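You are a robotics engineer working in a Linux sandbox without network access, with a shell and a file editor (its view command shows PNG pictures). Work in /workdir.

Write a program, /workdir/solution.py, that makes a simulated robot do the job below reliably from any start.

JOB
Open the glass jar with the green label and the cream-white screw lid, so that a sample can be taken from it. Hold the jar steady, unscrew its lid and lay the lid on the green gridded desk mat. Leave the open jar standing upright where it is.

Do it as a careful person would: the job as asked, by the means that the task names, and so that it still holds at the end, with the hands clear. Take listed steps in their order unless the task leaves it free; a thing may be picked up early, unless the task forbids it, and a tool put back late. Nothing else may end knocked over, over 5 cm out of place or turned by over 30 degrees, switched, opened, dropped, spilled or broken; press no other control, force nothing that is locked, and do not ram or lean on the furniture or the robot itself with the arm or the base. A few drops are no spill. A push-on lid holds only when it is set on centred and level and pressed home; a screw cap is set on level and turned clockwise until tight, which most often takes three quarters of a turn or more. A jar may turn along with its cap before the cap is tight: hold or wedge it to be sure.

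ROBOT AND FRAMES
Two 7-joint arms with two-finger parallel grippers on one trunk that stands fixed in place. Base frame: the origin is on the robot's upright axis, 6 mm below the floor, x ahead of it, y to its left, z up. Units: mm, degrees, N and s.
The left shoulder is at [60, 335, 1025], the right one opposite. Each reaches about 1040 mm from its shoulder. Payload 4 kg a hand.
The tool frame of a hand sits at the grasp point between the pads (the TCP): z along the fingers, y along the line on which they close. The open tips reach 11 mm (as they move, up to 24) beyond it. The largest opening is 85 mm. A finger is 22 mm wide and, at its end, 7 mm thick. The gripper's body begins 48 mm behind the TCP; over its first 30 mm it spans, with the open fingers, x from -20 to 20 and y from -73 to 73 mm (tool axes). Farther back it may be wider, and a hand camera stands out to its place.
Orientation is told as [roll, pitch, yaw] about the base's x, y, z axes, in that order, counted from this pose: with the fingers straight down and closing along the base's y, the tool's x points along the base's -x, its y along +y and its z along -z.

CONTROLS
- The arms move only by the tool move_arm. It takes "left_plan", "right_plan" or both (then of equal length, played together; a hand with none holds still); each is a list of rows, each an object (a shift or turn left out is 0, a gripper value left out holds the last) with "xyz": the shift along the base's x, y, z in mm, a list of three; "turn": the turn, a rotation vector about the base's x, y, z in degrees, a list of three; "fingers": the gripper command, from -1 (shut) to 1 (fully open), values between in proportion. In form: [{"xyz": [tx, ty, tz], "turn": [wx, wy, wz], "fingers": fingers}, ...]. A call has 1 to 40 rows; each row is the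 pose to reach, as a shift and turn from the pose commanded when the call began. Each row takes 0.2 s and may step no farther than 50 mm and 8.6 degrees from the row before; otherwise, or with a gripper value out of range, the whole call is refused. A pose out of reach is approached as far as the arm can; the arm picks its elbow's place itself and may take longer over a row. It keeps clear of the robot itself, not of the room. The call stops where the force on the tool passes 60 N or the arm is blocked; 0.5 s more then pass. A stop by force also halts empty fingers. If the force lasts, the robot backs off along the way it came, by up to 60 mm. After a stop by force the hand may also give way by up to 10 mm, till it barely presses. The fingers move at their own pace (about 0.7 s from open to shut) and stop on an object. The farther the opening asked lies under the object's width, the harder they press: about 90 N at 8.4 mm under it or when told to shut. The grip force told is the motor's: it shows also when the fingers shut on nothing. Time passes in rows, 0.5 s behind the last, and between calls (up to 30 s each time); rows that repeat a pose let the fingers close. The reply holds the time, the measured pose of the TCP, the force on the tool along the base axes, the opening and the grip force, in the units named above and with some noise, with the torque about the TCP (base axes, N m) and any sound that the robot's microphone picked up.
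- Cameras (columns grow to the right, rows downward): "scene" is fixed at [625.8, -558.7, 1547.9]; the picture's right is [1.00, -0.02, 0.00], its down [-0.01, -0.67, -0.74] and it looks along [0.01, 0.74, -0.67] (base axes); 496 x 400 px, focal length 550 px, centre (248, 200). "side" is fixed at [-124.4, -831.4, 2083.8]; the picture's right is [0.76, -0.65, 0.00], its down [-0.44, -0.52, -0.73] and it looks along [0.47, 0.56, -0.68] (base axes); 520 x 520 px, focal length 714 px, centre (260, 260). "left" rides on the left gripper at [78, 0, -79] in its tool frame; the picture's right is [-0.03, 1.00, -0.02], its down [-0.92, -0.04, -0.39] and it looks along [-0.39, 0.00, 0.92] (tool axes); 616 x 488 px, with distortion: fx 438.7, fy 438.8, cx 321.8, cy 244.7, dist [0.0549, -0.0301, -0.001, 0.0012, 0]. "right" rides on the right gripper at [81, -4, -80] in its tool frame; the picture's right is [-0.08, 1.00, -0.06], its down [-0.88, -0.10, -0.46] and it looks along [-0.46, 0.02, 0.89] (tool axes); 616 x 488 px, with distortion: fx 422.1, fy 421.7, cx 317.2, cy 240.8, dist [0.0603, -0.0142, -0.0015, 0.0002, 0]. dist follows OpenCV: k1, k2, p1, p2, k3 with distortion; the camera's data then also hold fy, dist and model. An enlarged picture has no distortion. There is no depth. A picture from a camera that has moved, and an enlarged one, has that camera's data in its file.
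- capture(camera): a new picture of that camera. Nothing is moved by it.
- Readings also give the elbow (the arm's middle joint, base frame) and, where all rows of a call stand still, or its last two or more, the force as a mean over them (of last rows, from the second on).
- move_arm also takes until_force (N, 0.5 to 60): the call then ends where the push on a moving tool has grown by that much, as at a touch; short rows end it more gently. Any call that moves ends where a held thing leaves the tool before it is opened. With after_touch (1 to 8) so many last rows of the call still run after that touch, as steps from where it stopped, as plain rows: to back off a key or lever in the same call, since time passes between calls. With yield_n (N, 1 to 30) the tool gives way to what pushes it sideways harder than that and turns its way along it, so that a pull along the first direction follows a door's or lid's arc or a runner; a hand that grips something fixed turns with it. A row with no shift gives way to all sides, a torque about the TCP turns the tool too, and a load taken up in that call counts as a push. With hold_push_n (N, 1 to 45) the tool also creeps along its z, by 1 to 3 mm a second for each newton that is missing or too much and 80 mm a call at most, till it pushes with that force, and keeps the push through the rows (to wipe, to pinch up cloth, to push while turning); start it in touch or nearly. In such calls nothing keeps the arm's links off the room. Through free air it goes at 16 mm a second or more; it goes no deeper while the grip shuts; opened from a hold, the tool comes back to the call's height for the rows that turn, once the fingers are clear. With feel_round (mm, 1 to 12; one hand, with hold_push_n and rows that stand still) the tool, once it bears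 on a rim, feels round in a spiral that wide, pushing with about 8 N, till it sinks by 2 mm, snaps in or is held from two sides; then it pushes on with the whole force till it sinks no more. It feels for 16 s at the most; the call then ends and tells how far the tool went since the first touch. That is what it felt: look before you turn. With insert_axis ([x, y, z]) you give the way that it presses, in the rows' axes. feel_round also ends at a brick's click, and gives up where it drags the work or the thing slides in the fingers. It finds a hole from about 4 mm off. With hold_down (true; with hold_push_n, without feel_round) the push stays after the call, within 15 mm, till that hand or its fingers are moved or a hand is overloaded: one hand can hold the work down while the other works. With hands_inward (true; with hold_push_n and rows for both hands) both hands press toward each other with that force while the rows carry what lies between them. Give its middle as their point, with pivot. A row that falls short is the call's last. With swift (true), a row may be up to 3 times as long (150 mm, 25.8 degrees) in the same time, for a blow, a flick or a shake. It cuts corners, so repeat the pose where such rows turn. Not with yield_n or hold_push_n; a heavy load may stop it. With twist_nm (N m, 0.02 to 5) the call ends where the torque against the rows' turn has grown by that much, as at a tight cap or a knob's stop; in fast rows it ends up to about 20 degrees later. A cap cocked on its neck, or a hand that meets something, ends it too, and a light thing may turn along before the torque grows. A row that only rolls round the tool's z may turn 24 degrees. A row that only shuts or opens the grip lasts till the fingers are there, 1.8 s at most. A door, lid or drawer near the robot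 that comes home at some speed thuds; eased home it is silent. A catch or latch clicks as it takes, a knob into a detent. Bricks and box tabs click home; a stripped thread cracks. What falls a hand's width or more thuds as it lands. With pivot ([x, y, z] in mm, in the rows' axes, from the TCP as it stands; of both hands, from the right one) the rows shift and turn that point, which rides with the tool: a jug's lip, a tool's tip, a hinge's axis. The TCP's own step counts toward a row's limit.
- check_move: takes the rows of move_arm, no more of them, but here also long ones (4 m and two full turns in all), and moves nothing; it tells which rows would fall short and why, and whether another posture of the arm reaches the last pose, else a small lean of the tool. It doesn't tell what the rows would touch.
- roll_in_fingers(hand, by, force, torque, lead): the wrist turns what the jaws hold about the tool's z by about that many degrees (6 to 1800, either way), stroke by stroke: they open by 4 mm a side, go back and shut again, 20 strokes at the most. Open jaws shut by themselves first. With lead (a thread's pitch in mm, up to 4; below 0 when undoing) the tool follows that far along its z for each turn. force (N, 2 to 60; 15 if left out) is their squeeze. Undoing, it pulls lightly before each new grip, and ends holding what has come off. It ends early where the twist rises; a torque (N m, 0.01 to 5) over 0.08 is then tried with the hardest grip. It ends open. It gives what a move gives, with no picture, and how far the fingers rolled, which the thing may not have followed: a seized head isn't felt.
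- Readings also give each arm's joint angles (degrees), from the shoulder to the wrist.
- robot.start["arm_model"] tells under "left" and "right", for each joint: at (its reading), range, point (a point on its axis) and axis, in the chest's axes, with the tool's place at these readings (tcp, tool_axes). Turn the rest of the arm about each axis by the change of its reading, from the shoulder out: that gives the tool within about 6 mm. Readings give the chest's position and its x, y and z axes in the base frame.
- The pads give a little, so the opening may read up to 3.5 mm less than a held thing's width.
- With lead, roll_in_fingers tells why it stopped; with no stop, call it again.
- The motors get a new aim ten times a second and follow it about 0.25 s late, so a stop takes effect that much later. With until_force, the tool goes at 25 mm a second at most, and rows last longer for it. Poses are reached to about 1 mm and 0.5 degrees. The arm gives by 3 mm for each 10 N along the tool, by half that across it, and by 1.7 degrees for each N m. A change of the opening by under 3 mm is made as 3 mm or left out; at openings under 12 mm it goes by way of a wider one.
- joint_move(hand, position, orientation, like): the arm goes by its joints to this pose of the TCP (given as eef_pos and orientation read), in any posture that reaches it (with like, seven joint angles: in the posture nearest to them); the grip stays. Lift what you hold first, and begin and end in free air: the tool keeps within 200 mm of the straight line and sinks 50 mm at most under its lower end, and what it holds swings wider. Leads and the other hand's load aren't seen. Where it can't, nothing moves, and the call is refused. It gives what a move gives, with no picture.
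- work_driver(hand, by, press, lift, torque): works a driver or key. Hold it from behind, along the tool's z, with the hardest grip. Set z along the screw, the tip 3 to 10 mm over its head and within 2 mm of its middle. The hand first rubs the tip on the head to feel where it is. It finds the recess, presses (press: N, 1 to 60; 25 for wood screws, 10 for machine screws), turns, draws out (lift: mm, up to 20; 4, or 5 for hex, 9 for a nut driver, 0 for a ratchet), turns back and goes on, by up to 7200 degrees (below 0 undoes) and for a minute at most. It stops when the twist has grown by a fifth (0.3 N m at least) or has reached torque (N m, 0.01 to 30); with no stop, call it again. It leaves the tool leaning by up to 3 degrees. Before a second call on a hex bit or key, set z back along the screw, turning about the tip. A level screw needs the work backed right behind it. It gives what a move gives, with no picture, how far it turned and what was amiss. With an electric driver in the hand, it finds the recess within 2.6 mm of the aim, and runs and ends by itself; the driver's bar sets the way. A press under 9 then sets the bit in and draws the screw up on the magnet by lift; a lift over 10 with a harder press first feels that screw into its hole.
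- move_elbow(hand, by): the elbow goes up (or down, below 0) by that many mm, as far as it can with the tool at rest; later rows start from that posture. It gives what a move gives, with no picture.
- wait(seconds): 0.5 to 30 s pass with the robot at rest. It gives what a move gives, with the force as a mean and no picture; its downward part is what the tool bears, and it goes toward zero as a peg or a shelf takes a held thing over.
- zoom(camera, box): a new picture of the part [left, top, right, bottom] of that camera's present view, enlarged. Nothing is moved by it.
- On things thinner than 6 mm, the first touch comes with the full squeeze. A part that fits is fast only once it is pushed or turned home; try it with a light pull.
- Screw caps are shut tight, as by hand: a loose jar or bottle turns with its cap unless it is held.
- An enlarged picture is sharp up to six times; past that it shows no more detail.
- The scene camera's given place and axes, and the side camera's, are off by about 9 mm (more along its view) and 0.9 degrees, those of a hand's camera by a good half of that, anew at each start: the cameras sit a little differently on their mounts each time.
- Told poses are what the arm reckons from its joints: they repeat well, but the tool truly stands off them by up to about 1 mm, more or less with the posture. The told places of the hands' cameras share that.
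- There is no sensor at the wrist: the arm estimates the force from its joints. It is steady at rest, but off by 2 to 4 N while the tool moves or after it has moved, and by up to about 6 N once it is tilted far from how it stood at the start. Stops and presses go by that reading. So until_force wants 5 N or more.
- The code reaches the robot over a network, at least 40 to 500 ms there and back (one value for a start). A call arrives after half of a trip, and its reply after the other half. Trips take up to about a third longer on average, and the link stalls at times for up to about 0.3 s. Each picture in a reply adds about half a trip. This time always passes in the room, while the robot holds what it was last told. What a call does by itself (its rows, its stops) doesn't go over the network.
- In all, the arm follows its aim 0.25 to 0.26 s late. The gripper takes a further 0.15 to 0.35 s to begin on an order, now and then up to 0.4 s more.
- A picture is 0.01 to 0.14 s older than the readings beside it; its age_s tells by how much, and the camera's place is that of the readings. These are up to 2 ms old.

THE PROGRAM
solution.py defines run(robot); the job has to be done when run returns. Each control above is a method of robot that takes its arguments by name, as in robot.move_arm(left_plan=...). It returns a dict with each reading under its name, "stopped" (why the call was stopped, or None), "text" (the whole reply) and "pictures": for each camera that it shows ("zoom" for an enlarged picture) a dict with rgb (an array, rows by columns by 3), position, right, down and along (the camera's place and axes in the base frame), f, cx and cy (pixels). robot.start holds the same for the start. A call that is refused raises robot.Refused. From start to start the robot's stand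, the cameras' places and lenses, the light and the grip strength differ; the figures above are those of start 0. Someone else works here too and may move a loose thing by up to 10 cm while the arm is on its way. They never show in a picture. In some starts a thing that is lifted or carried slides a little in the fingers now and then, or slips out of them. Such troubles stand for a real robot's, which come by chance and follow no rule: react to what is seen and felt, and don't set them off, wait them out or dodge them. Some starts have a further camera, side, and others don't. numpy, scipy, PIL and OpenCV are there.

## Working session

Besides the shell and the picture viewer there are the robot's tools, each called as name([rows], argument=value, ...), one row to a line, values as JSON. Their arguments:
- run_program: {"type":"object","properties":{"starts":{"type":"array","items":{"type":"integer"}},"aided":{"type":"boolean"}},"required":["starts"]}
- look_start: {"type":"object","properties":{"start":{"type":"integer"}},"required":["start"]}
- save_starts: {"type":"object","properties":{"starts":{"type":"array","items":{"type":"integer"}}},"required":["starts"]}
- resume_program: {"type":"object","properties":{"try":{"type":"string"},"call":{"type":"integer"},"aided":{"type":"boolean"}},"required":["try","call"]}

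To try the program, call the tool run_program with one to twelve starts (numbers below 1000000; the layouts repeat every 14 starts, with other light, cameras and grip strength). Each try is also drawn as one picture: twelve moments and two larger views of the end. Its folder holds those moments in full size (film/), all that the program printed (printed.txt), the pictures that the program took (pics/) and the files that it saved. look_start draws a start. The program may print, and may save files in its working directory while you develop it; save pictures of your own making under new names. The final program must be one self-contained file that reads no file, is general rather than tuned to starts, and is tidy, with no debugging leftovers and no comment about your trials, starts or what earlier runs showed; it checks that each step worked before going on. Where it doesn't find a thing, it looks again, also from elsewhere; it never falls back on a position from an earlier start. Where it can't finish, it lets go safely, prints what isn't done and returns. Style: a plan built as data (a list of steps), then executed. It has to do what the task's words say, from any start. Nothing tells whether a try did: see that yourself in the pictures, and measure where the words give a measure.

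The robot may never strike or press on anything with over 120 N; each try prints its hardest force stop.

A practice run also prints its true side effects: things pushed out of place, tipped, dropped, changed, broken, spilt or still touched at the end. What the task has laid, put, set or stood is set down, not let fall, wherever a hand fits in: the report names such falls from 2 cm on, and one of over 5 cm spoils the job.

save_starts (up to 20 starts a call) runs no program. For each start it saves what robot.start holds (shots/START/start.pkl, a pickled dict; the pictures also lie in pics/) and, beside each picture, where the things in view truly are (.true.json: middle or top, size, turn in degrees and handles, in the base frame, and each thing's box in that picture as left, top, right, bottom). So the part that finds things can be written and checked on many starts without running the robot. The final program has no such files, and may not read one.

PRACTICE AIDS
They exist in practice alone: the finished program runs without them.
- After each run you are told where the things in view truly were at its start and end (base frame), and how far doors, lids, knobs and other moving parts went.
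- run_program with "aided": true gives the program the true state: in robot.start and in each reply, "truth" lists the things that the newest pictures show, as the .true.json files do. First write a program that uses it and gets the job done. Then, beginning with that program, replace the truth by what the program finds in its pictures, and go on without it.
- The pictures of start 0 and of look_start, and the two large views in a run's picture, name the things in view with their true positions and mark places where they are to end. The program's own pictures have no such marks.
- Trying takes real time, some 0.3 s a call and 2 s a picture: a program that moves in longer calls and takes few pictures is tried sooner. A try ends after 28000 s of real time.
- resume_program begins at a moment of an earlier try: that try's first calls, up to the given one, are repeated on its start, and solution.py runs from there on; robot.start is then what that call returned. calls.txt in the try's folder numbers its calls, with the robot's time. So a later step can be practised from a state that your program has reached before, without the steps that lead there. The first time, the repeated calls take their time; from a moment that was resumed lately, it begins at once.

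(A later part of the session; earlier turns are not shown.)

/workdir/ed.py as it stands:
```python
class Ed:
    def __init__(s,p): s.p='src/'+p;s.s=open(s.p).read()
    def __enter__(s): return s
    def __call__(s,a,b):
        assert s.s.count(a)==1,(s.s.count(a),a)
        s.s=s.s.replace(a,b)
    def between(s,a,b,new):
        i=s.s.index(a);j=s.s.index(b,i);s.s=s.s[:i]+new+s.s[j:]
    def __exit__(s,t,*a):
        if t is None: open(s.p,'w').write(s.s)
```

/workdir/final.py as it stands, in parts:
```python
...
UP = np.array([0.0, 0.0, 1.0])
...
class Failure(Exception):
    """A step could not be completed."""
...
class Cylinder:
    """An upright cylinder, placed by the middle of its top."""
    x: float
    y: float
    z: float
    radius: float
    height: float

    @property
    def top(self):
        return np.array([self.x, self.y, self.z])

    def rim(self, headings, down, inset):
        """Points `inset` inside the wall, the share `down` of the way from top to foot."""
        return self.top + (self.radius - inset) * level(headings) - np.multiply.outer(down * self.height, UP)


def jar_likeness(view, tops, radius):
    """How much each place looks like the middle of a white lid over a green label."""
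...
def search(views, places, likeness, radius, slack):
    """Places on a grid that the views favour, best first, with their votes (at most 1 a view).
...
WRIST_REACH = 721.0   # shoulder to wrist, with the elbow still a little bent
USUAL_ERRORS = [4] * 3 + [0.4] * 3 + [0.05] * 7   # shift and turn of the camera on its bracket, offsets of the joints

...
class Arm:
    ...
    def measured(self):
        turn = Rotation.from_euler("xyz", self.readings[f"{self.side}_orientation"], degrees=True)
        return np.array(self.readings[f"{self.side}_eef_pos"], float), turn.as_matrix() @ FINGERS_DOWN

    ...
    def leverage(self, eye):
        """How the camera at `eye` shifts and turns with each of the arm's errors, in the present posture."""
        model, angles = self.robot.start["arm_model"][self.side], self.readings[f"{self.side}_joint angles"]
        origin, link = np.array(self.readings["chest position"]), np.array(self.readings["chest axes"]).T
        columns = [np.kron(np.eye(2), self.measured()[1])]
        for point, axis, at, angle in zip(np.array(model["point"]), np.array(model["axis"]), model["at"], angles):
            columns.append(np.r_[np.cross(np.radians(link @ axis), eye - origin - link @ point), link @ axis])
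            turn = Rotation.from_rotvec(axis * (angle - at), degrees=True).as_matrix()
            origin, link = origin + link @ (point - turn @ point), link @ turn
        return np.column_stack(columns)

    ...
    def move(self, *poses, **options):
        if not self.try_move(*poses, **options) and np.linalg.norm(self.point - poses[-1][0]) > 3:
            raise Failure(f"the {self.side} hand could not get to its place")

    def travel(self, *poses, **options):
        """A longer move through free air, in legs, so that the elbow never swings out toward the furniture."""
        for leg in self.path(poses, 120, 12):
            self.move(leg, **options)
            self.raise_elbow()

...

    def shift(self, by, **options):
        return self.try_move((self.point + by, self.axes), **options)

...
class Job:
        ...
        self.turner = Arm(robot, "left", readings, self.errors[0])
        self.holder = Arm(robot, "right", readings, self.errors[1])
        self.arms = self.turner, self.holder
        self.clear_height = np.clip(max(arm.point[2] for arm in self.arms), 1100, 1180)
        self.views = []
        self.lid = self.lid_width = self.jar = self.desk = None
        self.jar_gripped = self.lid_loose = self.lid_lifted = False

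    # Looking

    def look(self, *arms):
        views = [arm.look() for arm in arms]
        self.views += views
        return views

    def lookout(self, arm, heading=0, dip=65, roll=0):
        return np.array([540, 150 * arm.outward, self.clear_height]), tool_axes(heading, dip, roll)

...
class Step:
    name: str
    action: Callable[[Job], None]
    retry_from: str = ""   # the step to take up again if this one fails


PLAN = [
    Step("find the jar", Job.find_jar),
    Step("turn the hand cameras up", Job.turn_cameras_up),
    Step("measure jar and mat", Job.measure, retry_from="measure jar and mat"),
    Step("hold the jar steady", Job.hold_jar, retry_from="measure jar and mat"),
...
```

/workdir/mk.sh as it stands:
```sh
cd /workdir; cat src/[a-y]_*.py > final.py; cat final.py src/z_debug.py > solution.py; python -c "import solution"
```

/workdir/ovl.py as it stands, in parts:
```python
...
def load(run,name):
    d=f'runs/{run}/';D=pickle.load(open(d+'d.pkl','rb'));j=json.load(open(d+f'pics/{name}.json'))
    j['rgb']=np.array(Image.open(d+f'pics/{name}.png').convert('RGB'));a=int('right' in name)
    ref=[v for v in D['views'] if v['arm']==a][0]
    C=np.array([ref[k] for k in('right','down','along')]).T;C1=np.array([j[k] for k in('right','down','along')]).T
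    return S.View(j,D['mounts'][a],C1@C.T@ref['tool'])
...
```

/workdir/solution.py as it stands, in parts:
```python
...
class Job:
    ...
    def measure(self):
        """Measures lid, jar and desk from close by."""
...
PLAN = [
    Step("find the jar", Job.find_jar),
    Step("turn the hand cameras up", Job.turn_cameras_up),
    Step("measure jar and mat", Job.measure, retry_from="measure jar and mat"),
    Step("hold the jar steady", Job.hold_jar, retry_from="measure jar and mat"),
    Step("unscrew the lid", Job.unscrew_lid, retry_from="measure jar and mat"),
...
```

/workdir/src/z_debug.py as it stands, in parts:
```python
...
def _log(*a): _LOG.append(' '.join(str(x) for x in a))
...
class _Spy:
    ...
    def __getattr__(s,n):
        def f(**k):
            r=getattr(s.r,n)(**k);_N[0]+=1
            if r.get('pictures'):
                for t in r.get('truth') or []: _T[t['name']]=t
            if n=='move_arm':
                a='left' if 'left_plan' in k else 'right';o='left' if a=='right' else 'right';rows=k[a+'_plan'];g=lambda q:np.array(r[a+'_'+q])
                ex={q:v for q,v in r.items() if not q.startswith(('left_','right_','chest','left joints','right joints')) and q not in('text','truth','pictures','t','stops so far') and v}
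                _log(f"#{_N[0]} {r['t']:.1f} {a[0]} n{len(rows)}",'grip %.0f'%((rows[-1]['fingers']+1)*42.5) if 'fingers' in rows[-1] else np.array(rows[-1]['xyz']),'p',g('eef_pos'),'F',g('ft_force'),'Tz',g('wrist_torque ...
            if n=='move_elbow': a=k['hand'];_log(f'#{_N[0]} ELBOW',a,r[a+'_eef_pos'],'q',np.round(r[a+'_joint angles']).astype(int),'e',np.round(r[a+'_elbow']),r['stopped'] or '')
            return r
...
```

```bash
cd /workdir && python - <<'E'
import re
for l in open('runs/060_start100807/log.txt'):
    if re.match(r'#\d+ ([\d.]+ l |ELBOW left)',l):
        n=int(l.split()[0][1:])
        if n>100 and n<178: continue
        q=re.search(r' q (\[[^]]*\])',l).group(1); e=re.search(r' e (\[[^]]*\])',l).group(1)
        p=re.search(r' p (\[[^]]*\])',l)
        print(n,'ELBOW' if 'ELBOW' in l else ' '.join(p.group(1).split()),' '.join(q.split()),' '.join(e.split()), 'OOR' if 'out of reach' in l else '')
E
```

```text
5 [ 539.7 150.1 1180.2] [147 -31 83 81 52 83 130] [ 241 434 1390] 
10 [ 540. 149.5 1180.1] [154 -23 101 77 42 82 71] [ 209 387 1414] 
12 [ 539.6 150. 1180.3] [159 -17 115 76 32 77 18] [ 177 360 1428] 
14 [ 539.9 150.3 1180.1] [161 -16 120 77 30 75 -40] [ 168 352 1431] 
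22 [ 726.2 104.3 1113.4] [173 -34 125 80 72 52 -66] [ 294 343 1375] 
24 [ 732.2 120.5 1105.4] [166 -38 118 76 63 54 -47] [ 312 379 1358] 
25 ELBOW [174 -32 137 75 46 46 -38] [ 280. 336. 1384.] 
26 [ 739.6 138.7 1099.2] [167 -38 126 66 43 56 -22] [ 314 372 1358] 
27 ELBOW [174 -34 143 66 28 51 -14] [ 293. 338. 1375.] 
50 [ 762.8 134.8 1090.3] [170 -34 140 77 39 34 -24] [ 290 353 1377] 
51 ELBOW [174 -32 147 76 31 33 -19] [ 282. 337. 1383.] 
52 [ 786.1 130.6 1082.3] [175 -32 152 84 49 15 -38] [ 284 331 1382] 
53 ELBOW [175 -32 152 84 49 15 -38] [ 283. 330. 1382.] 
54 [ 809.6 126.9 1076.2] [ 170 -38 143 90 125 16 -108] [ 313 359 1360] 
55 ELBOW [ 172 -37 147 90 128 14 -113] [ 309. 347. 1364.] 
56 [ 833.2 123.9 1068.7] [ 162 -50 126 93 152 34 -120] [ 368 416 1299] 
57 ELBOW [ 175 -41 152 93 167 27 -152] [ 337. 338. 1342.] 
58 [ 848.4 119.6 1052.6] [ 159 -52 130 89 174 21 -136] [ 375 432 1285] 
59 ELBOW [ 159 -52 130 89 174 21 -136] [ 375. 432. 1285.] 
60 [ 863.6 115.2 1036.1] [ 152 -64 116 82 176 9 -120] [ 400 491 1214] 
61 ELBOW [ 152 -64 116 82 176 9 -120] [ 400. 491. 1213.] 
62 [ 879.5 111.4 1018.8] [ 152 -72 111 70 176 -8 -109] [ 418 504 1162] 
63 ELBOW [171 -55 164 69 86 -37 -56] [ 403. 367. 1266.] 
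66 [ 879.4 111.9 1019.9] [171 -55 164 69 87 -37 -56] [ 403 367 1267] 
67 [879.6 113.2 976.6] [165 -61 152 70 88 -31 -47] [ 419 407 1232] 
68 [878.7 111.8 974.9] [164 -62 150 70 89 -29 -46] [ 419 413 1228] 
69 [879. 112.7 975.4] [164 -61 150 71 89 -29 -46] [ 419 414 1229] 
70 [878.2 111.6 975.7] [175 -56 149 85 -8 -33 32] [ 407 342 1263] 
71 [878.6 111.5 978.4] [173 -57 145 85 -11 -33 38] [ 410 357 1257] 
72 [878.1 111.5 975.8] [170 -59 140 86 -13 -35 44] [ 416 373 1245] 
73 [878.3 110.3 976.3] [171 -59 140 86 -13 -35 44] [ 416 372 1245] 
74 [878. 110.7 975.3] [162 -63 131 84 2 -25 42] [ 419 429 1220] 
75 ELBOW [173 -55 155 84 22 -28 4] [ 404. 352. 1267.] 
76 [878.5 111.5 976. ] [160 -63 136 79 46 -17 1] [ 416 439 1222] 
77 ELBOW [169 -57 155 79 56 -27 -22] [ 409. 379. 1256.] 
78 [878.9 112.3 976.4] [161 -63 143 71 94 -25 -46] [ 420 434 1217] 
79 ELBOW [171 -59 164 70 82 -38 -48] [ 418. 371. 1243.] 
80 [878.6 113.1 975.7] [170 -59 164 70 82 -38 -48] [ 418 372 1243] 
81 [879.4 113.3 976. ] [170 -59 164 70 82 -38 -48] [ 418 372 1243] 
82 [878.1 111.9 976.1] [175 -56 150 85 -9 -33 32] [ 407 341 1263] 
83 [878.4 111.4 979.3] [173 -57 145 85 -12 -34 38] [ 410 356 1257] 
84 [878.4 111.9 976.1] [171 -59 140 86 -13 -35 44] [ 416 372 1246] 
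85 [878.4 112. 976.4] [171 -59 140 86 -13 -35 44] [ 416 372 1246] 
86 [878.6 111.8 976.1] [162 -63 131 84 2 -25 42] [ 419 430 1221] 
87 ELBOW [174 -55 156 84 22 -28 4] [ 403. 351. 1268.] 
88 [878.8 112.2 975.8] [160 -63 136 79 46 -17 1] [ 416 439 1221] 
89 ELBOW [170 -57 155 79 55 -27 -22] [ 409. 377. 1256.] 
90 [878.8 112.5 976.1] [161 -63 143 71 93 -25 -45] [ 419 433 1218] 
91 ELBOW [171 -59 165 70 80 -38 -48] [ 417. 366. 1245.] 
92 [878.9 111.4 977.1] [171 -59 164 70 82 -37 -48] [ 417 371 1244] 
93 [879.7 112.9 977.9] [170 -59 164 70 82 -38 -49] [ 417 372 1244] 
94 [879. 111.7 977.9] [175 -56 150 85 -9 -33 32] [ 406 341 1264] 
95 [879.3 111.3 981. ] [173 -57 145 85 -11 -33 38] [ 410 356 1258] 
96 [878.8 111.8 977.8] [170 -59 140 86 -13 -35 44] [ 416 373 1246] 
97 [878.4 110.8 978. ] [171 -59 140 86 -13 -35 44] [ 416 372 1246] 
98 [878.1 110.9 977.7] [162 -63 132 84 2 -25 42] [ 419 427 1223] 
99 ELBOW [173 -55 155 83 21 -27 5] [ 403. 353. 1268.] 
100 [878.7 111.5 977.6] [160 -63 135 79 46 -17 2] [ 416 441 1221] 
178 [878.5 112. 979.9] [162 -62 131 84 2 -24 42] [ 418 429 1224] 
179 ELBOW [173 -55 155 83 23 -27 4] [ 403. 353. 1269.] 
180 [878.8 112.6 979.2] [160 -63 135 79 47 -17 1] [ 415 442 1221] 
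181 ELBOW [174 -55 165 78 57 -32 -31] [ 405. 346. 1266.] 
182 [879.1 112.7 979.2] [166 -60 154 70 87 -32 -47] [ 417 399 1237] 
183 ELBOW [170 -59 162 70 83 -36 -48] [ 417. 378. 1244.] 
186 [877.5 114.1 983.8] [ 175 -55 154 52 175 -34 -144] [ 404 342 1267] OOR
187 [ 876.7 115. 1017.2] [ 176 -54 154 49 175 -39 -145] [ 398 338 1276] OOR
190 [ 866.8 116.6 1023. ] [ 176 -51 155 54 174 -36 -147] [ 386 338 1292] OOR
191 [ 867. 116.4 1029.1] [ 176 -51 155 53 174 -37 -147] [ 385 337 1293] 
192 [ 858.1 117.8 1033.3] [ 176 -48 156 57 173 -34 -149] [ 374 336 1306] OOR
193 [ 849.1 119.4 1037.9] [ 176 -46 156 60 175 -32 -152] [ 363 336 1317] OOR
194 [ 840.6 120.8 1042.1] [ 176 -44 157 64 175 -29 -154] [ 353 335 1328] OOR
195 [ 836.7 121.1 1044.6] [ 176 -43 157 66 174 -27 -155] [ 347 334 1333] OOR
196 [ 832.4 122.8 1047.3] [ 176 -42 158 67 174 -27 -155] [ 342 333 1337] OOR
```

save_starts(starts=[100807,72807,79812,500003,500017,500031,500045,500059,500073,500087,500101,500008,500022,500036,500050,500064,500078,500092,500106,500120])

```text
shots/100807: start.pkl, pics/000_scene.true.json, pics/000_right.true.json, pics/000_left.true.json, pics/000_side.true.json
shots/72807: start.pkl, pics/000_scene.true.json, pics/000_right.true.json, pics/000_left.true.json, pics/000_side.true.json
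shots/79812: start.pkl, pics/000_scene.true.json, pics/000_right.true.json, pics/000_left.true.json, pics/000_side.true.json
shots/500003: start.pkl, pics/000_scene.true.json, pics/000_right.true.json, pics/000_left.true.json, pics/000_side.true.json
shots/500017: start.pkl, pics/000_scene.true.json, pics/000_right.true.json, pics/000_left.true.json, pics/000_side.true.json
shots/500031: start.pkl, pics/000_scene.true.json, pics/000_right.true.json, pics/000_left.true.json
shots/500045: start.pkl, pics/000_scene.true.json, pics/000_right.true.json, pics/000_left.true.json, pics/000_side.true.json
shots/500059: start.pkl, pics/000_scene.true.json, pics/000_right.true.json, pics/000_left.true.json, pics/000_side.true.json
shots/500073: start.pkl, pics/000_scene.true.json, pics/000_right.true.json, pics/000_left.true.json, pics/000_side.true.json
shots/500087: start.pkl, pics/000_scene.true.json, pics/000_right.true.json, pics/000_left.true.json, pics/000_side.true.json
shots/500101: start.pkl, pics/000_scene.true.json, pics/000_right.true.json, pics/000_left.true.json, pics/000_side.true.json
shots/500008: start.pkl, pics/000_scene.true.json, pics/000_right.true.json, pics/000_left.true.json, pics/000_side.true.json
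shots/500022: start.pkl, pics/000_scene.true.json, pics/000_right.true.json, pics/000_left.true.json, pics/000_side.true.json
shots/500036: start.pkl, pics/000_scene.true.json, pics/000_right.true.json, pics/000_left.true.json, pics/000_side.true.json
shots/500050: start.pkl, pics/000_scene.true.json, pics/000_right.true.json, pics/000_left.true.json, pics/000_side.true.json
shots/500064: start.pkl, pics/000_scene.true.json, pics/000_right.true.json, pics/000_left.true.json, pics/000_side.true.json
shots/500078: start.pkl, pics/000_scene.true.json, pics/000_right.true.json, pics/000_left.true.json, pics/000_side.true.json
shots/500092: start.pkl, pics/000_scene.true.json, pics/000_right.true.json, pics/000_left.true.json, pics/000_side.true.json
shots/500106: start.pkl, pics/000_scene.true.json, pics/000_right.true.json, pics/000_left.true.json, pics/000_side.true.json
shots/500120: start.pkl, pics/000_scene.true.json, pics/000_right.true.json, pics/000_left.true.json, pics/000_side.true.json
```

```bash
cd /workdir && python - <<'E'
import pickle,glob,re
for p in sorted(glob.glob('shots/*/start.pkl'), key=lambda s:int(s.split('/')[1])):
    n=int(p.split('/')[1])
    if n<20: continue
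    d=pickle.load(open(p,'rb'))
    print(n,n%14, [round(a) for a in d['left_eef_pos']],[round(a) for a in d['left_joint angles']], [round(a) for a in d['right_eef_pos']],[round(a) for a in d['right_joint angles']])
print('--- ranges of joints over all logged runs since 040')
import numpy as np
Q={'l':[], 'r':[]}
for p in sorted(glob.glob('runs/04*/log.txt')):
    qs={'l':[], 'r':[]}
    for l in open(p):
        m=re.match(r'#\d+ [\d.]+ ([lr]) .* q \[([^]]*)\]',l)
        if m: qs[m.group(1)].append([int(x) for x in m.group(2).split()])
    for a in 'lr':
        if len(qs[a])>4: Q[a].append((p.split('/')[1],np.array(qs[a])))
for a in 'lr':
    allq=np.vstack([q for _,q in Q[a]])
    print(a,len(Q[a]),'min',allq.min(0),'max',allq.max(0))
    for k in (0,3):
        f=np.array([q[k] for _,q in Q[a]]); print('  move',k,'min',f.min(0),'med',np.median(f,0),'max',f.max(0))
E
```

```text
72807 7 [342, 155, 1193] [22, 4, -11, 76, 1, 101, 148] [452, -81, 1086] [19, 22, -20, 72, 8, 86, 141]
79812 12 [426, 172, 1150] [-2, 14, -34, 73, 8, 95, 149] [335, -172, 1193] [37, 1, 7, 79, 0, 100, 150]
100807 7 [376, 266, 1196] [126, -30, 68, 79, 30, 111, 130] [367, -81, 1186] [40, 12, 2, 67, 0, 101, 142]
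500003 7 [389, 245, 1145] [-10, 5, -26, 84, 2, 92, 163] [449, -102, 1111] [13, 21, -27, 71, 9, 90, 142]
500008 12 [352, 131, 1151] [13, 7, -24, 81, 3, 93, 143] [350, -138, 1188] [35, 5, 2, 75, 0, 100, 147]
500017 7 [409, 211, 1140] [-6, 9, -30, 80, 5, 92, 156] [357, -118, 1175] [31, 7, -6, 75, 1, 98, 144]
500022 12 [416, 195, 1164] [-5, 12, -33, 74, 6, 96, 153] [350, -138, 1191] [33, 5, 0, 74, 0, 100, 147]
500031 7 [393, 239, 1139] [-10, 6, -28, 84, 2, 91, 162] [354, -130, 1162] [32, 6, -2, 79, 0, 95, 146]
500036 12 [427, 172, 1129] [-4, 15, -38, 77, 9, 91, 148] [425, -176, 1117] [-5, 14, -36, 80, 8, 88, 149]
500045 7 [398, 230, 1143] [-8, 7, -28, 82, 3, 92, 160] [444, -119, 1087] [8, 20, -31, 77, 10, 85, 142]
500050 12 [336, 168, 1213] [28, 2, -2, 74, 0, 104, 150] [342, -156, 1210] [32, 4, 1, 73, 0, 104, 149]
500059 7 [383, 254, 1165] [-38, 7, -58, 81, 6, 96, 161] [442, -125, 1127] [9, 19, -28, 71, 9, 92, 144]
500064 12 [424, 178, 1125] [5, 12, -23, 79, 5, 90, 153] [408, -212, 1112] [-34, 20, -74, 85, 19, 89, 141]
500073 7 [342, 157, 1182] [30, 3, -2, 79, 0, 98, 149] [434, -150, 1144] [3, 17, -32, 71, 9, 94, 146]
500078 12 [356, 123, 1187] [28, 7, -8, 73, 1, 100, 144] [336, -170, 1194] [29, 1, -1, 78, 0, 101, 150]
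500087 7 [380, 258, 1121] [-52, 29, -100, 89, 28, 96, 133] [444, -119, 1086] [10, 20, -28, 78, 9, 85, 143]
500092 12 [334, 172, 1182] [25, 1, -5, 81, 0, 98, 150] [420, -187, 1111] [-19, 17, -56, 82, 14, 88, 144]
500101 7 [307, 217, 1216] [69, -7, 37, 80, 4, 105, 150] [428, -168, 1115] [-4, 16, -38, 79, 10, 89, 147]
500106 12 [351, 135, 1163] [28, 5, -7, 80, 1, 95, 146] [351, -135, 1184] [32, 6, -2, 75, 0, 99, 146]
500120 12 [413, 204, 1146] [-23, 15, -57, 78, 12, 94, 148] [356, -125, 1181] [33, 7, -2, 74, 0, 99, 145]
--- ranges of joints over all logged runs since 040
l 16 min [ -27    8  -75    2  -17  -86 -167] max [ 71  79  66 120 138  72 162]
  move 0 min [-27   8 -75  79   7  52 132] med [ -8.   12.5 -41.5  92.   23.5  56.5 147.5] max [ 30  24   5  92  44  66 162]
  move 3 min [  2  11 -32  75   4  57 -40] med [ 18.5  12.  -11.   88.   16.   59.  -35. ] max [ 48  14  27  89  23  72 -23]
r 16 min [ -35    8  -70   26 -135    6  -39] max [ 42  89  20 126  40  72 164]
  move 0 min [-25   8 -70  80   9  53 135] med [-16.   15.  -53.5  92.   29.   57.  143. ] max [ 23  21  -3  92  40  66 161]
  move 3 min [  6  11 -27  75   6  58 -39] med [ 13.   12.  -17.5  88.   18.   59.  -36. ] max [ 42  13  20  88  22  72 -24]
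```

```bash
cd /workdir && python - <<'E'
from ed import Ed
with Ed('e_arm.py') as rep:
    rep('''USUAL_ERRORS =''','''WORKING_POSTURE = [0, 15, -30, 80, 10, 90, 150]   # joint angles with the fingers down, elbow up and shoulder untwisted
USUAL_ERRORS =''')
    rep('''    @property
    def opening(self):''','''    @property
    def joints(self):
        return np.array(self.readings[f"{self.side}_joint angles"])

    @property
    def twisted(self):
        return abs(self.joints - WORKING_POSTURE).max() > 55

    @property
    def opening(self):''')
    rep('''        model, angles = self.robot.start["arm_model"][self.side], self.readings[f"{self.side}_joint angles"]
''','''        model = self.robot.start["arm_model"][self.side]
''')
    rep('''        for point, axis, at, angle in zip(np.array(model["point"]), np.array(model["axis"]), model["at"], angles):''',
        '''        for point, axis, angle in zip(np.array(model["point"]), np.array(model["axis"]), self.joints - model["at"]):''')
    rep('axis * (angle - at), degrees','axis * angle, degrees')
    rep('''raise Failure(f"the {self.side} hand could not get to its place")''',
        '''raise Failure(self.readings["stopped"] or f"the {self.side} hand could not get to its place")''')
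    rep('''    def shift(self, by, **options):''','''    def untwist(self, point):
        """Takes the hand to a point in free air, fingers down, and there changes to the working posture."""
        tilt, _ = Rotation.align_vectors([-UP], [self.axes[:, 2]])
        self.travel((point, tilt.as_matrix() @ self.axes))
        self.readings.update(self.robot.joint_move(hand=self.side, position=point.tolist(), orientation=[0, 0, 0],
                                                   like=WORKING_POSTURE))
        self.point, self.axes = self.measured()
        if self.twisted:
            raise Failure(f"the {self.side} arm stays twisted")

    def shift(self, by, **options):''')
with Ed('f_job.py') as rep:
    rep('''    # Looking
''','''    def ready_arms(self):
        """An arm that is twisted at its shoulder or wrist would run into its joints' ends later on."""
        for arm in self.arms:
            if arm.twisted:
                arm.untwist(np.array([440, 170 * arm.outward, self.clear_height]))

    # Looking
''')
    rep('''    Step("find the jar", Job.find_jar),''','''    Step("ready the arms", Job.ready_arms, retry_from="find the jar"),
    Step("find the jar", Job.find_jar),''')
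    rep('''Job.measure, retry_from="measure jar and mat")''','''Job.measure, retry_from="ready the arms")''')
    rep('''# the step to take up again if this one fails''','''# the step to go on from if this one fails''')
E
sh mk.sh; awk 'length>120' final.py; python -W error -c "
import scipy,numpy as np
from scipy.spatial.transform import Rotation as R
print(scipy.__version__, R.align_vectors([[0,0,-1.]],[[0,0,-1.]])[0].as_rotvec(), R.align_vectors([[0,0,-1.]],[[.6,0,-.8]])[0].as_rotvec(degrees=True))"
cat > jq.py <<'E'
import re,sys
for l in open(f'runs/{sys.argv[1]}/log.txt'):
    if 'FAILURE' in l or 'JOINT' in l: print(l.strip()[:260])
    elif re.match(r'#\d+ ([\d.]+ [lr] |ELBOW)',l):
        n=int(l.split()[0][1:])
        if not int(sys.argv[2])<=n<=int(sys.argv[3]): continue
        q=re.search(r' q (\[[^]]*\])',l).group(1); e=re.search(r' e (\[[^]]*\])',l).group(1); p=re.search(r' p (\[[^]]*\])',l)
        print(n,l.split()[2],'ELBOW' if 'ELBOW' in l else ' '.join(p.group(1).split()),' '.join(q.split()),' '.join(e.split()),'OOR' if 'out of reach' in l else '')
E
python - <<'E'
from ed import Ed
with Ed('z_debug.py') as rep:
    rep("            if n=='move_elbow':","            if n=='joint_move': a=k['hand'];_log(f'#{_N[0]} JOINT',r['t'],a,r[a+'_eef_pos'],r[a+'_orientation'],'q',np.round(r[a+'_joint angles']).astype(int),'e',np.round(r[a+'_elbow']),r['stopped'] or '')\n            if n=='move_elbow':")
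E
sh mk.sh
```

```text
1.16.1 [0. 0. 0.] [ 0.         36.86989765  0.        ]
```

run_program(starts=[100807,500101,500087], aided=false)

```text
start 100807: the program ran to its end; ended at 252 s after 174 calls; force stops 0; side effects: none; picture: runs/062_start100807/film.png
truly, at the start (base frame, mm): mayonnaise jar middle [881.0, 109.0, 904.0], turned -41.0 degrees; key case middle [606.0, 505.0, 1288.0], turned -41.0 degrees; pocket notebook middle [536.0, 371.0, 843.0], turned -33.0 degrees; pocket notebook middle [533.0, 374.0, 834.0], turned -41.0 degrees; pocket notebook middle [530.0, 377.0, 824.0], turned -49.0 degrees
truly, at the end (base frame, mm): mayonnaise jar middle [882.0, 110.0, 904.0], turned -41.0 degrees; keyboard space key middle [926.0, 279.0, 965.0], slid to -0.0 (shut 0.0, open 3.0); lid middle [795.0, 181.0, 832.0], turned -115.0 degrees; desk thermometer middle [672.0, 196.0, 841.0], turned -29.0 degrees; keyboard c key middle [908.0, 329.0, 965.0], slid to -0.0 (shut 0.0, open 3.0); keyboard x key middle [893.0, 342.0, 965.0], slid to -0.0 (shut 0.0, open 3.0); keyboard v key middle [923.0, 316.0, 965.0], slid to -0.0 (shut 0.0, open 3.0); keyboard w key middle [878.0, 355.0, 965.0], slid to -0.0 (shut 0.0, open 3.0); keyboard b key middle [938.0, 303.0, 965.0], slid to -0.0 (shut 0.0, open 3.0); keyboard n key middle [953.0, 289.0, 965.0], slid to -0.0 (shut 0.0, open 3.0); folded glasses middle [685.0, 268.0, 841.0], turned -36.0 degrees; pin box lid middle [780.0, 352.0, 889.0], turned -41.0 degrees; keyboard d key middle [916.0, 348.0, 965.0], slid to -0.0 (shut 0.0, open 3.0); keyboard f key middle [931.0, 335.0, 965.0], slid to -0.0 (shut 0.0, open 3.0); keyboard s key middle [902.0, 361.0, 965.0], slid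 to -0.0 (shut 0.0, open 3.0); keyboard g key middle [946.0, 322.0, 965.0], slid to -0.0 (shut 0.0, open 3.0)
truly, parts that move: keyboard space key slides from 0 (shut) to 3 (open) mm: -0 at the start, -0 to -0 on the way, -0 at the end; keyboard c key slides from 0 (shut) to 3 (open) mm: -0 at the start, -0 to -0 on the way, -0 at the end; keyboard v key slides from 0 (shut) to 3 (open) mm: -0 at the start, -0 to -0 on the way, -0 at the end; keyboard x key slides from 0 (shut) to 3 (open) mm: -0 at the start, -0 to -0 on the way, -0 at the end; keyboard b key slides from 0 (shut) to 3 (open) mm: -0 at the start, -0 to -0 on the way, -0 at the end; keyboard w key slides from 0 (shut) to 3 (open) mm: -0 at the start, -0 to -0 on the way, -0 at the end; keyboard n key slides from 0 (shut) to 3 (open) mm: -0 at the start, -0 to -0 on the way, -0 at the end; keyboard d key slides from 0 (shut) to 3 (open) mm: -0 at the start, -0 to -0 on the way, -0 at the end
Done: the jar stands open and its lid lies on the mat.

start 500101: the program ran to its end; ended at 278 s after 179 calls; force stops 0; side effects: none; picture: runs/062_start500101/film.png
truly, at the start (base frame, mm): mayonnaise jar middle [881.0, 109.0, 904.0], turned -41.0 degrees; key case middle [606.0, 505.0, 1288.0], turned -41.0 degrees
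truly, at the end (base frame, mm): mayonnaise jar middle [881.0, 109.0, 904.0], turned -41.0 degrees; keyboard space key middle [926.0, 279.0, 965.0], slid to -0.0 (shut 0.0, open 3.0); lid middle [794.0, 180.0, 832.0], turned -123.0 degrees; desk thermometer middle [672.0, 196.0, 841.0], turned -29.0 degrees; keyboard c key middle [908.0, 329.0, 965.0], slid to -0.0 (shut 0.0, open 3.0); keyboard x key middle [893.0, 342.0, 965.0], slid to -0.0 (shut 0.0, open 3.0); keyboard v key middle [923.0, 316.0, 965.0], slid to -0.0 (shut 0.0, open 3.0); keyboard w key middle [878.0, 355.0, 965.0], slid to -0.0 (shut 0.0, open 3.0); keyboard b key middle [938.0, 303.0, 965.0], slid to -0.0 (shut 0.0, open 3.0); keyboard n key middle [953.0, 289.0, 965.0], slid to -0.0 (shut 0.0, open 3.0); folded glasses middle [685.0, 268.0, 841.0], turned -36.0 degrees; pin box lid middle [780.0, 352.0, 889.0], turned -41.0 degrees; keyboard d key middle [916.0, 348.0, 965.0], slid to -0.0 (shut 0.0, open 3.0); keyboard f key middle [931.0, 335.0, 965.0], slid to -0.0 (shut 0.0, open 3.0); keyboard s key middle [902.0, 361.0, 965.0], slid to -0.0 (shut 0.0, open 3.0); keyboard g key middle [946.0, 322.0, 965.0], slid to -0.0 (shut 0.0, open 3.0)
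truly, parts that move: keyboard w key slides from 0 (shut) to 3 (open) mm: -0 at the start, -0 to -0 on the way, -0 at the end; keyboard space key slides from 0 (shut) to 3 (open) mm: -0 at the start, -0 to -0 on the way, -0 at the end; keyboard c key slides from 0 (shut) to 3 (open) mm: -0 at the start, -0 to -0 on the way, -0 at the end; keyboard v key slides from 0 (shut) to 3 (open) mm: -0 at the start, -0 to -0 on the way, -0 at the end; keyboard x key slides from 0 (shut) to 3 (open) mm: -0 at the start, -0 to -0 on the way, -0 at the end; keyboard b key slides from 0 (shut) to 3 (open) mm: -0 at the start, -0 to -0 on the way, -0 at the end; keyboard n key slides from 0 (shut) to 3 (open) mm: -0 at the start, -0 to -0 on the way, -0 at the end; keyboard f key slides from 0 (shut) to 3 (open) mm: -0 at the start, -0 to -0 on the way, -0 at the end
Done: the jar stands open and its lid lies on the mat.

start 500087: the program ran to its end; ended at 278 s after 178 calls; force stops 0; side effects: none; picture: runs/062_start500087/film.png
truly, at the start (base frame, mm): mayonnaise jar middle [881.0, 109.0, 904.0], turned -41.0 degrees; pocket notebook middle [536.0, 371.0, 843.0], turned -33.0 degrees; pocket notebook middle [533.0, 374.0, 834.0], turned -41.0 degrees; pocket notebook middle [530.0, 377.0, 824.0], turned -49.0 degrees; key case middle [606.0, 505.0, 1288.0], turned -41.0 degrees; desk thermometer middle [672.0, 196.0, 841.0], turned -29.0 degrees; folded glasses middle [685.0, 268.0, 841.0], turned -36.0 degrees; crumpled tissue middle [649.0, 435.0, 853.0], its own corners [[598.0, 451.0, 855.0], [620.0, 455.0, 828.0], [644.0, 414.0, 901.0], [625.0, 449.0, 849.0]], 18% lying open; coiled phone lead middle [685.0, 394.0, 831.0], turned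 -41.0 degrees
truly, at the end (base frame, mm): mayonnaise jar middle [881.0, 109.0, 904.0], turned -38.0 degrees; keyboard space key middle [926.0, 279.0, 965.0], slid to -0.0 (shut 0.0, open 3.0); lid middle [794.0, 180.0, 832.0], turned -138.0 degrees; desk thermometer middle [672.0, 196.0, 841.0], turned -29.0 degrees; keyboard c key middle [908.0, 329.0, 965.0], slid to -0.0 (shut 0.0, open 3.0); keyboard x key middle [893.0, 342.0, 965.0], slid to -0.0 (shut 0.0, open 3.0); keyboard v key middle [923.0, 316.0, 965.0], slid to -0.0 (shut 0.0, open 3.0); keyboard w key middle [878.0, 355.0, 965.0], slid to -0.0 (shut 0.0, open 3.0); keyboard b key middle [938.0, 303.0, 965.0], slid to -0.0 (shut 0.0, open 3.0); keyboard n key middle [953.0, 289.0, 965.0], slid to -0.0 (shut 0.0, open 3.0); folded glasses middle [685.0, 268.0, 841.0], turned -36.0 degrees; pin box lid middle [780.0, 352.0, 889.0], turned -41.0 degrees; keyboard d key middle [916.0, 348.0, 965.0], slid to -0.0 (shut 0.0, open 3.0); keyboard f key middle [931.0, 335.0, 965.0], slid to -0.0 (shut 0.0, open 3.0); keyboard s key middle [902.0, 361.0, 965.0], slid to -0.0 (shut 0.0, open 3.0); keyboard g key middle [946.0, 322.0, 965.0], slid to -0.0 (shut 0.0, open 3.0)
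truly, parts that move: keyboard w key slides from 0 (shut) to 3 (open) mm: -0 at the start, -0 to -0 on the way, -0 at the end; keyboard x key slides from 0 (shut) to 3 (open) mm: -0 at the start, -0 to -0 on the way, -0 at the end; keyboard space key slides from 0 (shut) to 3 (open) mm: -0 at the start, -0 to -0 on the way, -0 at the end; keyboard c key slides from 0 (shut) to 3 (open) mm: -0 at the start, -0 to -0 on the way, -0 at the end; keyboard v key slides from 0 (shut) to 3 (open) mm: -0 at the start, -0 to -0 on the way, -0 at the end; keyboard b key slides from 0 (shut) to 3 (open) mm: -0 at the start, -0 to -0 on the way, -0 at the end; keyboard n key slides from 0 (shut) to 3 (open) mm: -0 at the start, -0 to -0 on the way, -0 at the end; keyboard f key slides from 0 (shut) to 3 (open) mm: -0 at the start, -0 to -0 on the way, -0 at the end
Done: the jar stands open and its lid lies on the mat.
```

```bash
cd /workdir && for s in 100807 500101 500087; do python jq.py 062_start$s 0 9; echo; done
cat >> solution.py <<'E'

_once=[]
def _measure(job):
    Job.measure(job)
    if not _once:
        _once.append(1); raise Failure("injected for the test")
PLAN[3].action=_measure
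E
python -c "import solution; print([s.name for s in solution.PLAN])"
```

```text
3 l [ 440.5 169.7 1179.7] [156 -33 89 67 36 110 126] [ 271 410 1380] 
4 left ELBOW [167 -18 130 67 14 101 147] [ 185. 343. 1427.] 
#5 JOINT 12.5 left [439.7, 170.2, 1179.9] [0.1, 0.0, 0.0] q [ -1  17 -36  65  10 101 148] e [ 182.  339. 1428.]
8 l [ 540. 149.7 1180. ] [ -4 11 -37 79 18 67 154] [ 133 342 1439] 
9 r [ 540.5 -150.2 1180. ] [ 29 8 5 80 8 66 162] [ 114 -306 1441] 

3 l [ 374.5 194.1 1197.9] [ 62 5 44 75 -4 102 162] [ 85 298 1444] 
4 l [ 439.9 170.1 1180.8] [ 54 16 47 66 -12 102 169] [ 139 234 1427] 
#5 JOINT 9.7 left [440.4, 169.5, 1179.9] [-0.1, 0.2, -0.1] q [ -1  18 -37  64  10 101 148] e [ 184.  339. 1427.]
8 l [ 539.2 150.4 1179.6] [ -4 11 -37 79 19 67 154] [ 134 342 1439] 
9 r [ 540.5 -150.4 1179.9] [ -5 11 -38 79 19 68 153] [ 136 -344 1438] 

3 l [ 439.7 170. 1120.2] [-22 33 -82 76 33 98 126] [ 261 424 1383] 
4 left ELBOW [ -4 17 -39 76 11 90 147] [ 179. 346. 1428.] 
#5 JOINT 6.4 left [439.7, 170.0, 1121.1] [0.1, -0.1, 0.0] q [  0  16 -32  76   8  90 149] e [ 173.  336. 1430.]
8 l [ 539.9 149.7 1121.1] [ -1 11 -32 89 19 57 152] [ 135 337 1439] 
9 r [ 539.9 -150.3 1121.2] [ 3 10 -27 89 17 56 153] [ 131 -333 1440] 

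['ready the arms', 'find the jar', 'turn the hand cameras up', 'measure jar and mat', 'hold the jar steady', 'unscrew the lid', 'lay the lid on the mat', 'see that the jar stands in its place']
```

run_program(starts=[500050,2], aided=true)

```text
start 500050: the program ran to its end; ended at 271 s after 202 calls; force stops 0; side effects: none; picture: runs/063_start500050/film.png
truly, at the start (base frame, mm): mayonnaise jar middle [794.0, 10.0, 905.0], turned -85.0 degrees
truly, at the end (base frame, mm): mayonnaise jar middle [793.0, 11.0, 905.0], turned -83.0 degrees; computer mouse middle [827.0, -133.0, 858.0], turned -15.0 degrees; drawing tablet middle [828.0, -82.0, 833.0], turned -84.0 degrees; gridded desk mat middle [825.0, -144.0, 827.0], turned -85.0 degrees; lid middle [781.0, 137.0, 837.0], turned 169.0 degrees; desk thermometer middle [707.0, 237.0, 847.0], turned -85.0 degrees; keyboard space key middle [942.0, 101.0, 970.0], slid to -0.0 (shut 0.0, open 3.0); folded glasses middle [769.0, 261.0, 845.0], turned -80.0 degrees; keyboard n key middle [969.0, 90.0, 970.0], slid to -0.0 (shut 0.0, open 3.0); keyboard b key middle [967.0, 110.0, 970.0], slid to -0.0 (shut 0.0, open 3.0); keyboard v key middle [965.0, 130.0, 970.0], slid to -0.0 (shut 0.0, open 3.0); keyboard c key middle [963.0, 149.0, 970.0], slid to -0.0 (shut 0.0, open 3.0); keyboard middle [990.0, 12.0, 961.0], turned -85.0 degrees; keyboard scan key middle [1016.0, -101.0, 970.0], slid to -0.0 (shut 0.0, open 3.0); keyboard x key middle [961.0, 169.0, 970.0], slid to -0.0 (shut 0.0, open 3.0); keyboard m key middle [995.0, 19.0, 970.0], slid to -0.0 (shut 0.0, open 3.0)
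truly, parts that move: desk lamp head turns from -70 (shut) to 15 (open) degrees: -0 at the start, -0 to -0 on the way, -0 at the end; keyboard space key slides from 0 (shut) to 3 (open) mm: -0 at the start, -0 to -0 on the way, -0 at the end; keyboard k key slides from 0 (shut) to 3 (open) mm: -0 at the start, -0 to -0 on the way, -0 at the end; keyboard l key slides from 0 (shut) to 3 (open) mm: -0 at the start, -0 to -0 on the way, -0 at the end; keyboard m key slides from 0 (shut) to 3 (open) mm: -0 at the start, -0 to -0 on the way, -0 at the end; keyboard p key slides from 0 (shut) to 3 (open) mm: -0 at the start, -0 to -0 on the way, -0 at the end; keyboard enter key slides from 0 (shut) to 3 (open) mm: -0 at the start, -0 to -0 on the way, -0 at the end; keyboard scan key slides from 0 (shut) to 3 (open) mm: -0 at the start, -0 to -0 on the way, -0 at the end
Could not measure jar and mat: injected for the test.
Done: the jar stands open and its lid lies on the mat.

start 2: the program ran to its end; ended at 280 s after 204 calls; force stops 0; side effects: none; picture: runs/063_start2/film.png
truly, at the start (base frame, mm): mayonnaise jar middle [700.0, -15.0, 804.0], turned -93.0 degrees; desk thermometer middle [650.0, 213.0, 750.0], turned -91.0 degrees; lid middle [700.0, -15.0, 862.0], turned -93.0 degrees; folded glasses middle [704.0, 210.0, 750.0], turned -88.0 degrees; desk lamp head middle [673.0, -387.0, 1231.0], turned to -0.0 degrees (shut -70.0, open 15.0); key case middle [827.0, 395.0, 1147.0], turned -93.0 degrees; pocket notebook middle [695.0, 372.0, 751.0], turned -85.0 degrees; pin box lid middle [815.0, 189.0, 788.0], turned -93.0 degrees; pocket notebook middle [695.0, 375.0, 742.0], turned -93.0 degrees; keyboard space key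 middle [844.0, 47.0, 859.0], slid to -0.0 (shut 0.0, open 2.0); pocket notebook middle [695.0, 379.0, 734.0], turned -101.0 degrees; keyboard w key middle [871.0, 122.0, 859.0], slid to -0.0 (shut 0.0, open 2.0); keyboard x key middle [870.0, 104.0, 859.0], slid to -0.0 (shut 0.0, open 2.0); keyboard c key middle [869.0, 86.0, 859.0], slid to -0.0 (shut 0.0, open 2.0); keyboard v key middle [868.0, 69.0, 859.0], slid to -0.0 (shut 0.0, open 2.0); desk lamp upper arm middle [646.0, -526.0, 1151.0], turned to -0.1 degrees (shut -30.0, open 30.0)
truly, at the end (base frame, mm): mayonnaise jar middle [700.0, -16.0, 804.0], turned -94.0 degrees; computer mouse middle [710.0, -146.0, 759.0], turned -23.0 degrees; drawing tablet middle [717.0, -103.0, 736.0], turned -92.0 degrees; gridded desk mat middle [707.0, -156.0, 731.0], turned -93.0 degrees; lid middle [693.0, 97.0, 741.0], turned 162.0 degrees; keyboard scan key middle [882.0, -143.0, 859.0], slid to -0.0 (shut 0.0, open 2.0); keyboard space key middle [844.0, 47.0, 859.0], slid to -0.0 (shut 0.0, open 2.0); desk thermometer middle [650.0, 213.0, 750.0], turned -91.0 degrees; keyboard save key middle [879.0, -199.0, 859.0], slid to -0.0 (shut 0.0, open 2.0); keyboard middle [874.0, -39.0, 851.0], turned -93.0 degrees; binder clip middle [737.0, -285.0, 740.0], turned -63.0 degrees; keyboard m key middle [879.0, -33.0, 859.0], slid to -0.0 (shut 0.0, open 2.0); folded glasses middle [704.0, 210.0, 750.0], turned -88.0 degrees; keyboard enter key middle [893.0, -74.0, 859.0], slid to -0.0 (shut 0.0, open 2.0); keyboard l key middle [880.0, -15.0, 859.0], slid to -0.0 (shut 0.0, open 2.0); keyboard n key middle [865.0, 33.0, 859.0], slid to -0.0 (shut 0.0, open 2.0)
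truly, parts that move: desk lamp head turns from -70 (shut) to 15 (open) degrees: -0 at the start, -0 to -0 on the way, -0 at the end; keyboard space key slides from 0 (shut) to 2 (open) mm: -0 at the start, -0 to -0 on the way, -0 at the end; keyboard w key slides from 0 (shut) to 2 (open) mm: -0 at the start, -0 to -0 on the way, -0 at the end; keyboard x key slides from 0 (shut) to 2 (open) mm: -0 at the start, -0 to -0 on the way, -0 at the end; keyboard c key slides from 0 (shut) to 2 (open) mm: -0 at the start, -0 to -0 on the way, -0 at the end; keyboard v key slides from 0 (shut) to 2 (open) mm: -0 at the start, -0 to -0 on the way, -0 at the end; desk lamp upper arm turns from -30 (shut) to 30 (open) degrees: -0.1 at the start, -0.1 to -0.1 on the way, -0.1 at the end; keyboard b key slides from 0 (shut) to 2 (open) mm: -0 at the start, -0 to -0 on the way, -0 at the end
Could not measure jar and mat: injected for the test.
Done: the jar stands open and its lid lies on the mat.
```

```bash
cd /workdir && python jq.py 063_start2 0 0; python jq.py 063_start500050 0 0; sh mk.sh && cp final.py solution.py && cp final.py final_v6.py && diff final_v5.py solution.py; grep -nE "truth|open\(|pickle|inject" solution.py; python -m pyflakes solution.py 2>&1 | head; python -c "
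for s in [112007,113412,114807,116213,117603,119004,120410,121801,123205,124609,126002,127406]: print(s, s%14, end='; ')"
```

```text
FAILURE injected for the test
#42 JOINT 58.3 left [439.7, 169.8, 1100.0] [0.0, 0.0, 0.0] q [  0  16 -32  80   8  86 149] e [ 174.  337. 1430.]
#48 JOINT 70.1 right [440.3, -169.7, 1100.2] [0.1, 0.1, 0.0] q [  0  16 -31  80   8  86 149] e [ 174. -336. 1430.]
FAILURE injected for the test
#37 JOINT 51.5 left [440.0, 169.6, 1179.3] [-0.1, 0.0, -0.2] q [ -2  18 -37  65  11 101 148] e [ 183.  340. 1427.]
#43 JOINT 63.3 right [439.6, -170.0, 1179.7] [-0.3, 0.0, -0.3] q [ -1  17 -36  64  11 101 148] e [ 182. -338. 1427.]
367a368
> WORKING_POSTURE = [0, 15, -30, 80, 10, 90, 150]   # joint angles with the fingers down, elbow up and shoulder untwisted
400a402,409
>     def joints(self):
>         return np.array(self.readings[f"{self.side}_joint angles"])
> 
>     @property
>     def twisted(self):
>         return abs(self.joints - WORKING_POSTURE).max() > 55
> 
>     @property
424c433
<         model, angles = self.robot.start["arm_model"][self.side], self.readings[f"{self.side}_joint angles"]
---
>         model = self.robot.start["arm_model"][self.side]
427c436
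<         for point, axis, at, angle in zip(np.array(model["point"]), np.array(model["axis"]), model["at"], angles):
---
>         for point, axis, angle in zip(np.array(model["point"]), np.array(model["axis"]), self.joints - model["at"]):
429c438
<             turn = Rotation.from_rotvec(axis * (angle - at), degrees=True).as_matrix()
---
>             turn = Rotation.from_rotvec(axis * angle, degrees=True).as_matrix()
488c497
<             raise Failure(f"the {self.side} hand could not get to its place")
---
>             raise Failure(self.readings["stopped"] or f"the {self.side} hand could not get to its place")
500a510,519
>     def untwist(self, point):
>         """Takes the hand to a point in free air, fingers down, and there changes to the working posture."""
>         tilt, _ = Rotation.align_vectors([-UP], [self.axes[:, 2]])
>         self.travel((point, tilt.as_matrix() @ self.axes))
>         self.readings.update(self.robot.joint_move(hand=self.side, position=point.tolist(), orientation=[0, 0, 0],
>                                                    like=WORKING_POSTURE))
>         self.point, self.axes = self.measured()
>         if self.twisted:
>             raise Failure(f"the {self.side} arm stays twisted")
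> 
541a561,566
>     def ready_arms(self):
>         """An arm that is twisted at its shoulder or wrist would run into its joints' ends later on."""
>         for arm in self.arms:
>             if arm.twisted:
>                 arm.untwist(np.array([440, 170 * arm.outward, self.clear_height]))
> 
946c971
<     retry_from: str = ""   # the step to take up again if this one fails
---
>     retry_from: str = ""   # the step to go on from if this one fails
949a975
>     Step("ready the arms", Job.ready_arms, retry_from="find the jar"),
952c978
<     Step("measure jar and mat", Job.measure, retry_from="measure jar and mat"),
---
>     Step("measure jar and mat", Job.measure, retry_from="ready the arms"),
python3.13: No module named pyflakes
112007 7; 113412 12; 114807 7; 116213 13; 117603 3; 119004 4; 120410 10; 121801 1; 123205 5; 124609 9; 126002 2; 127406 6; 
```

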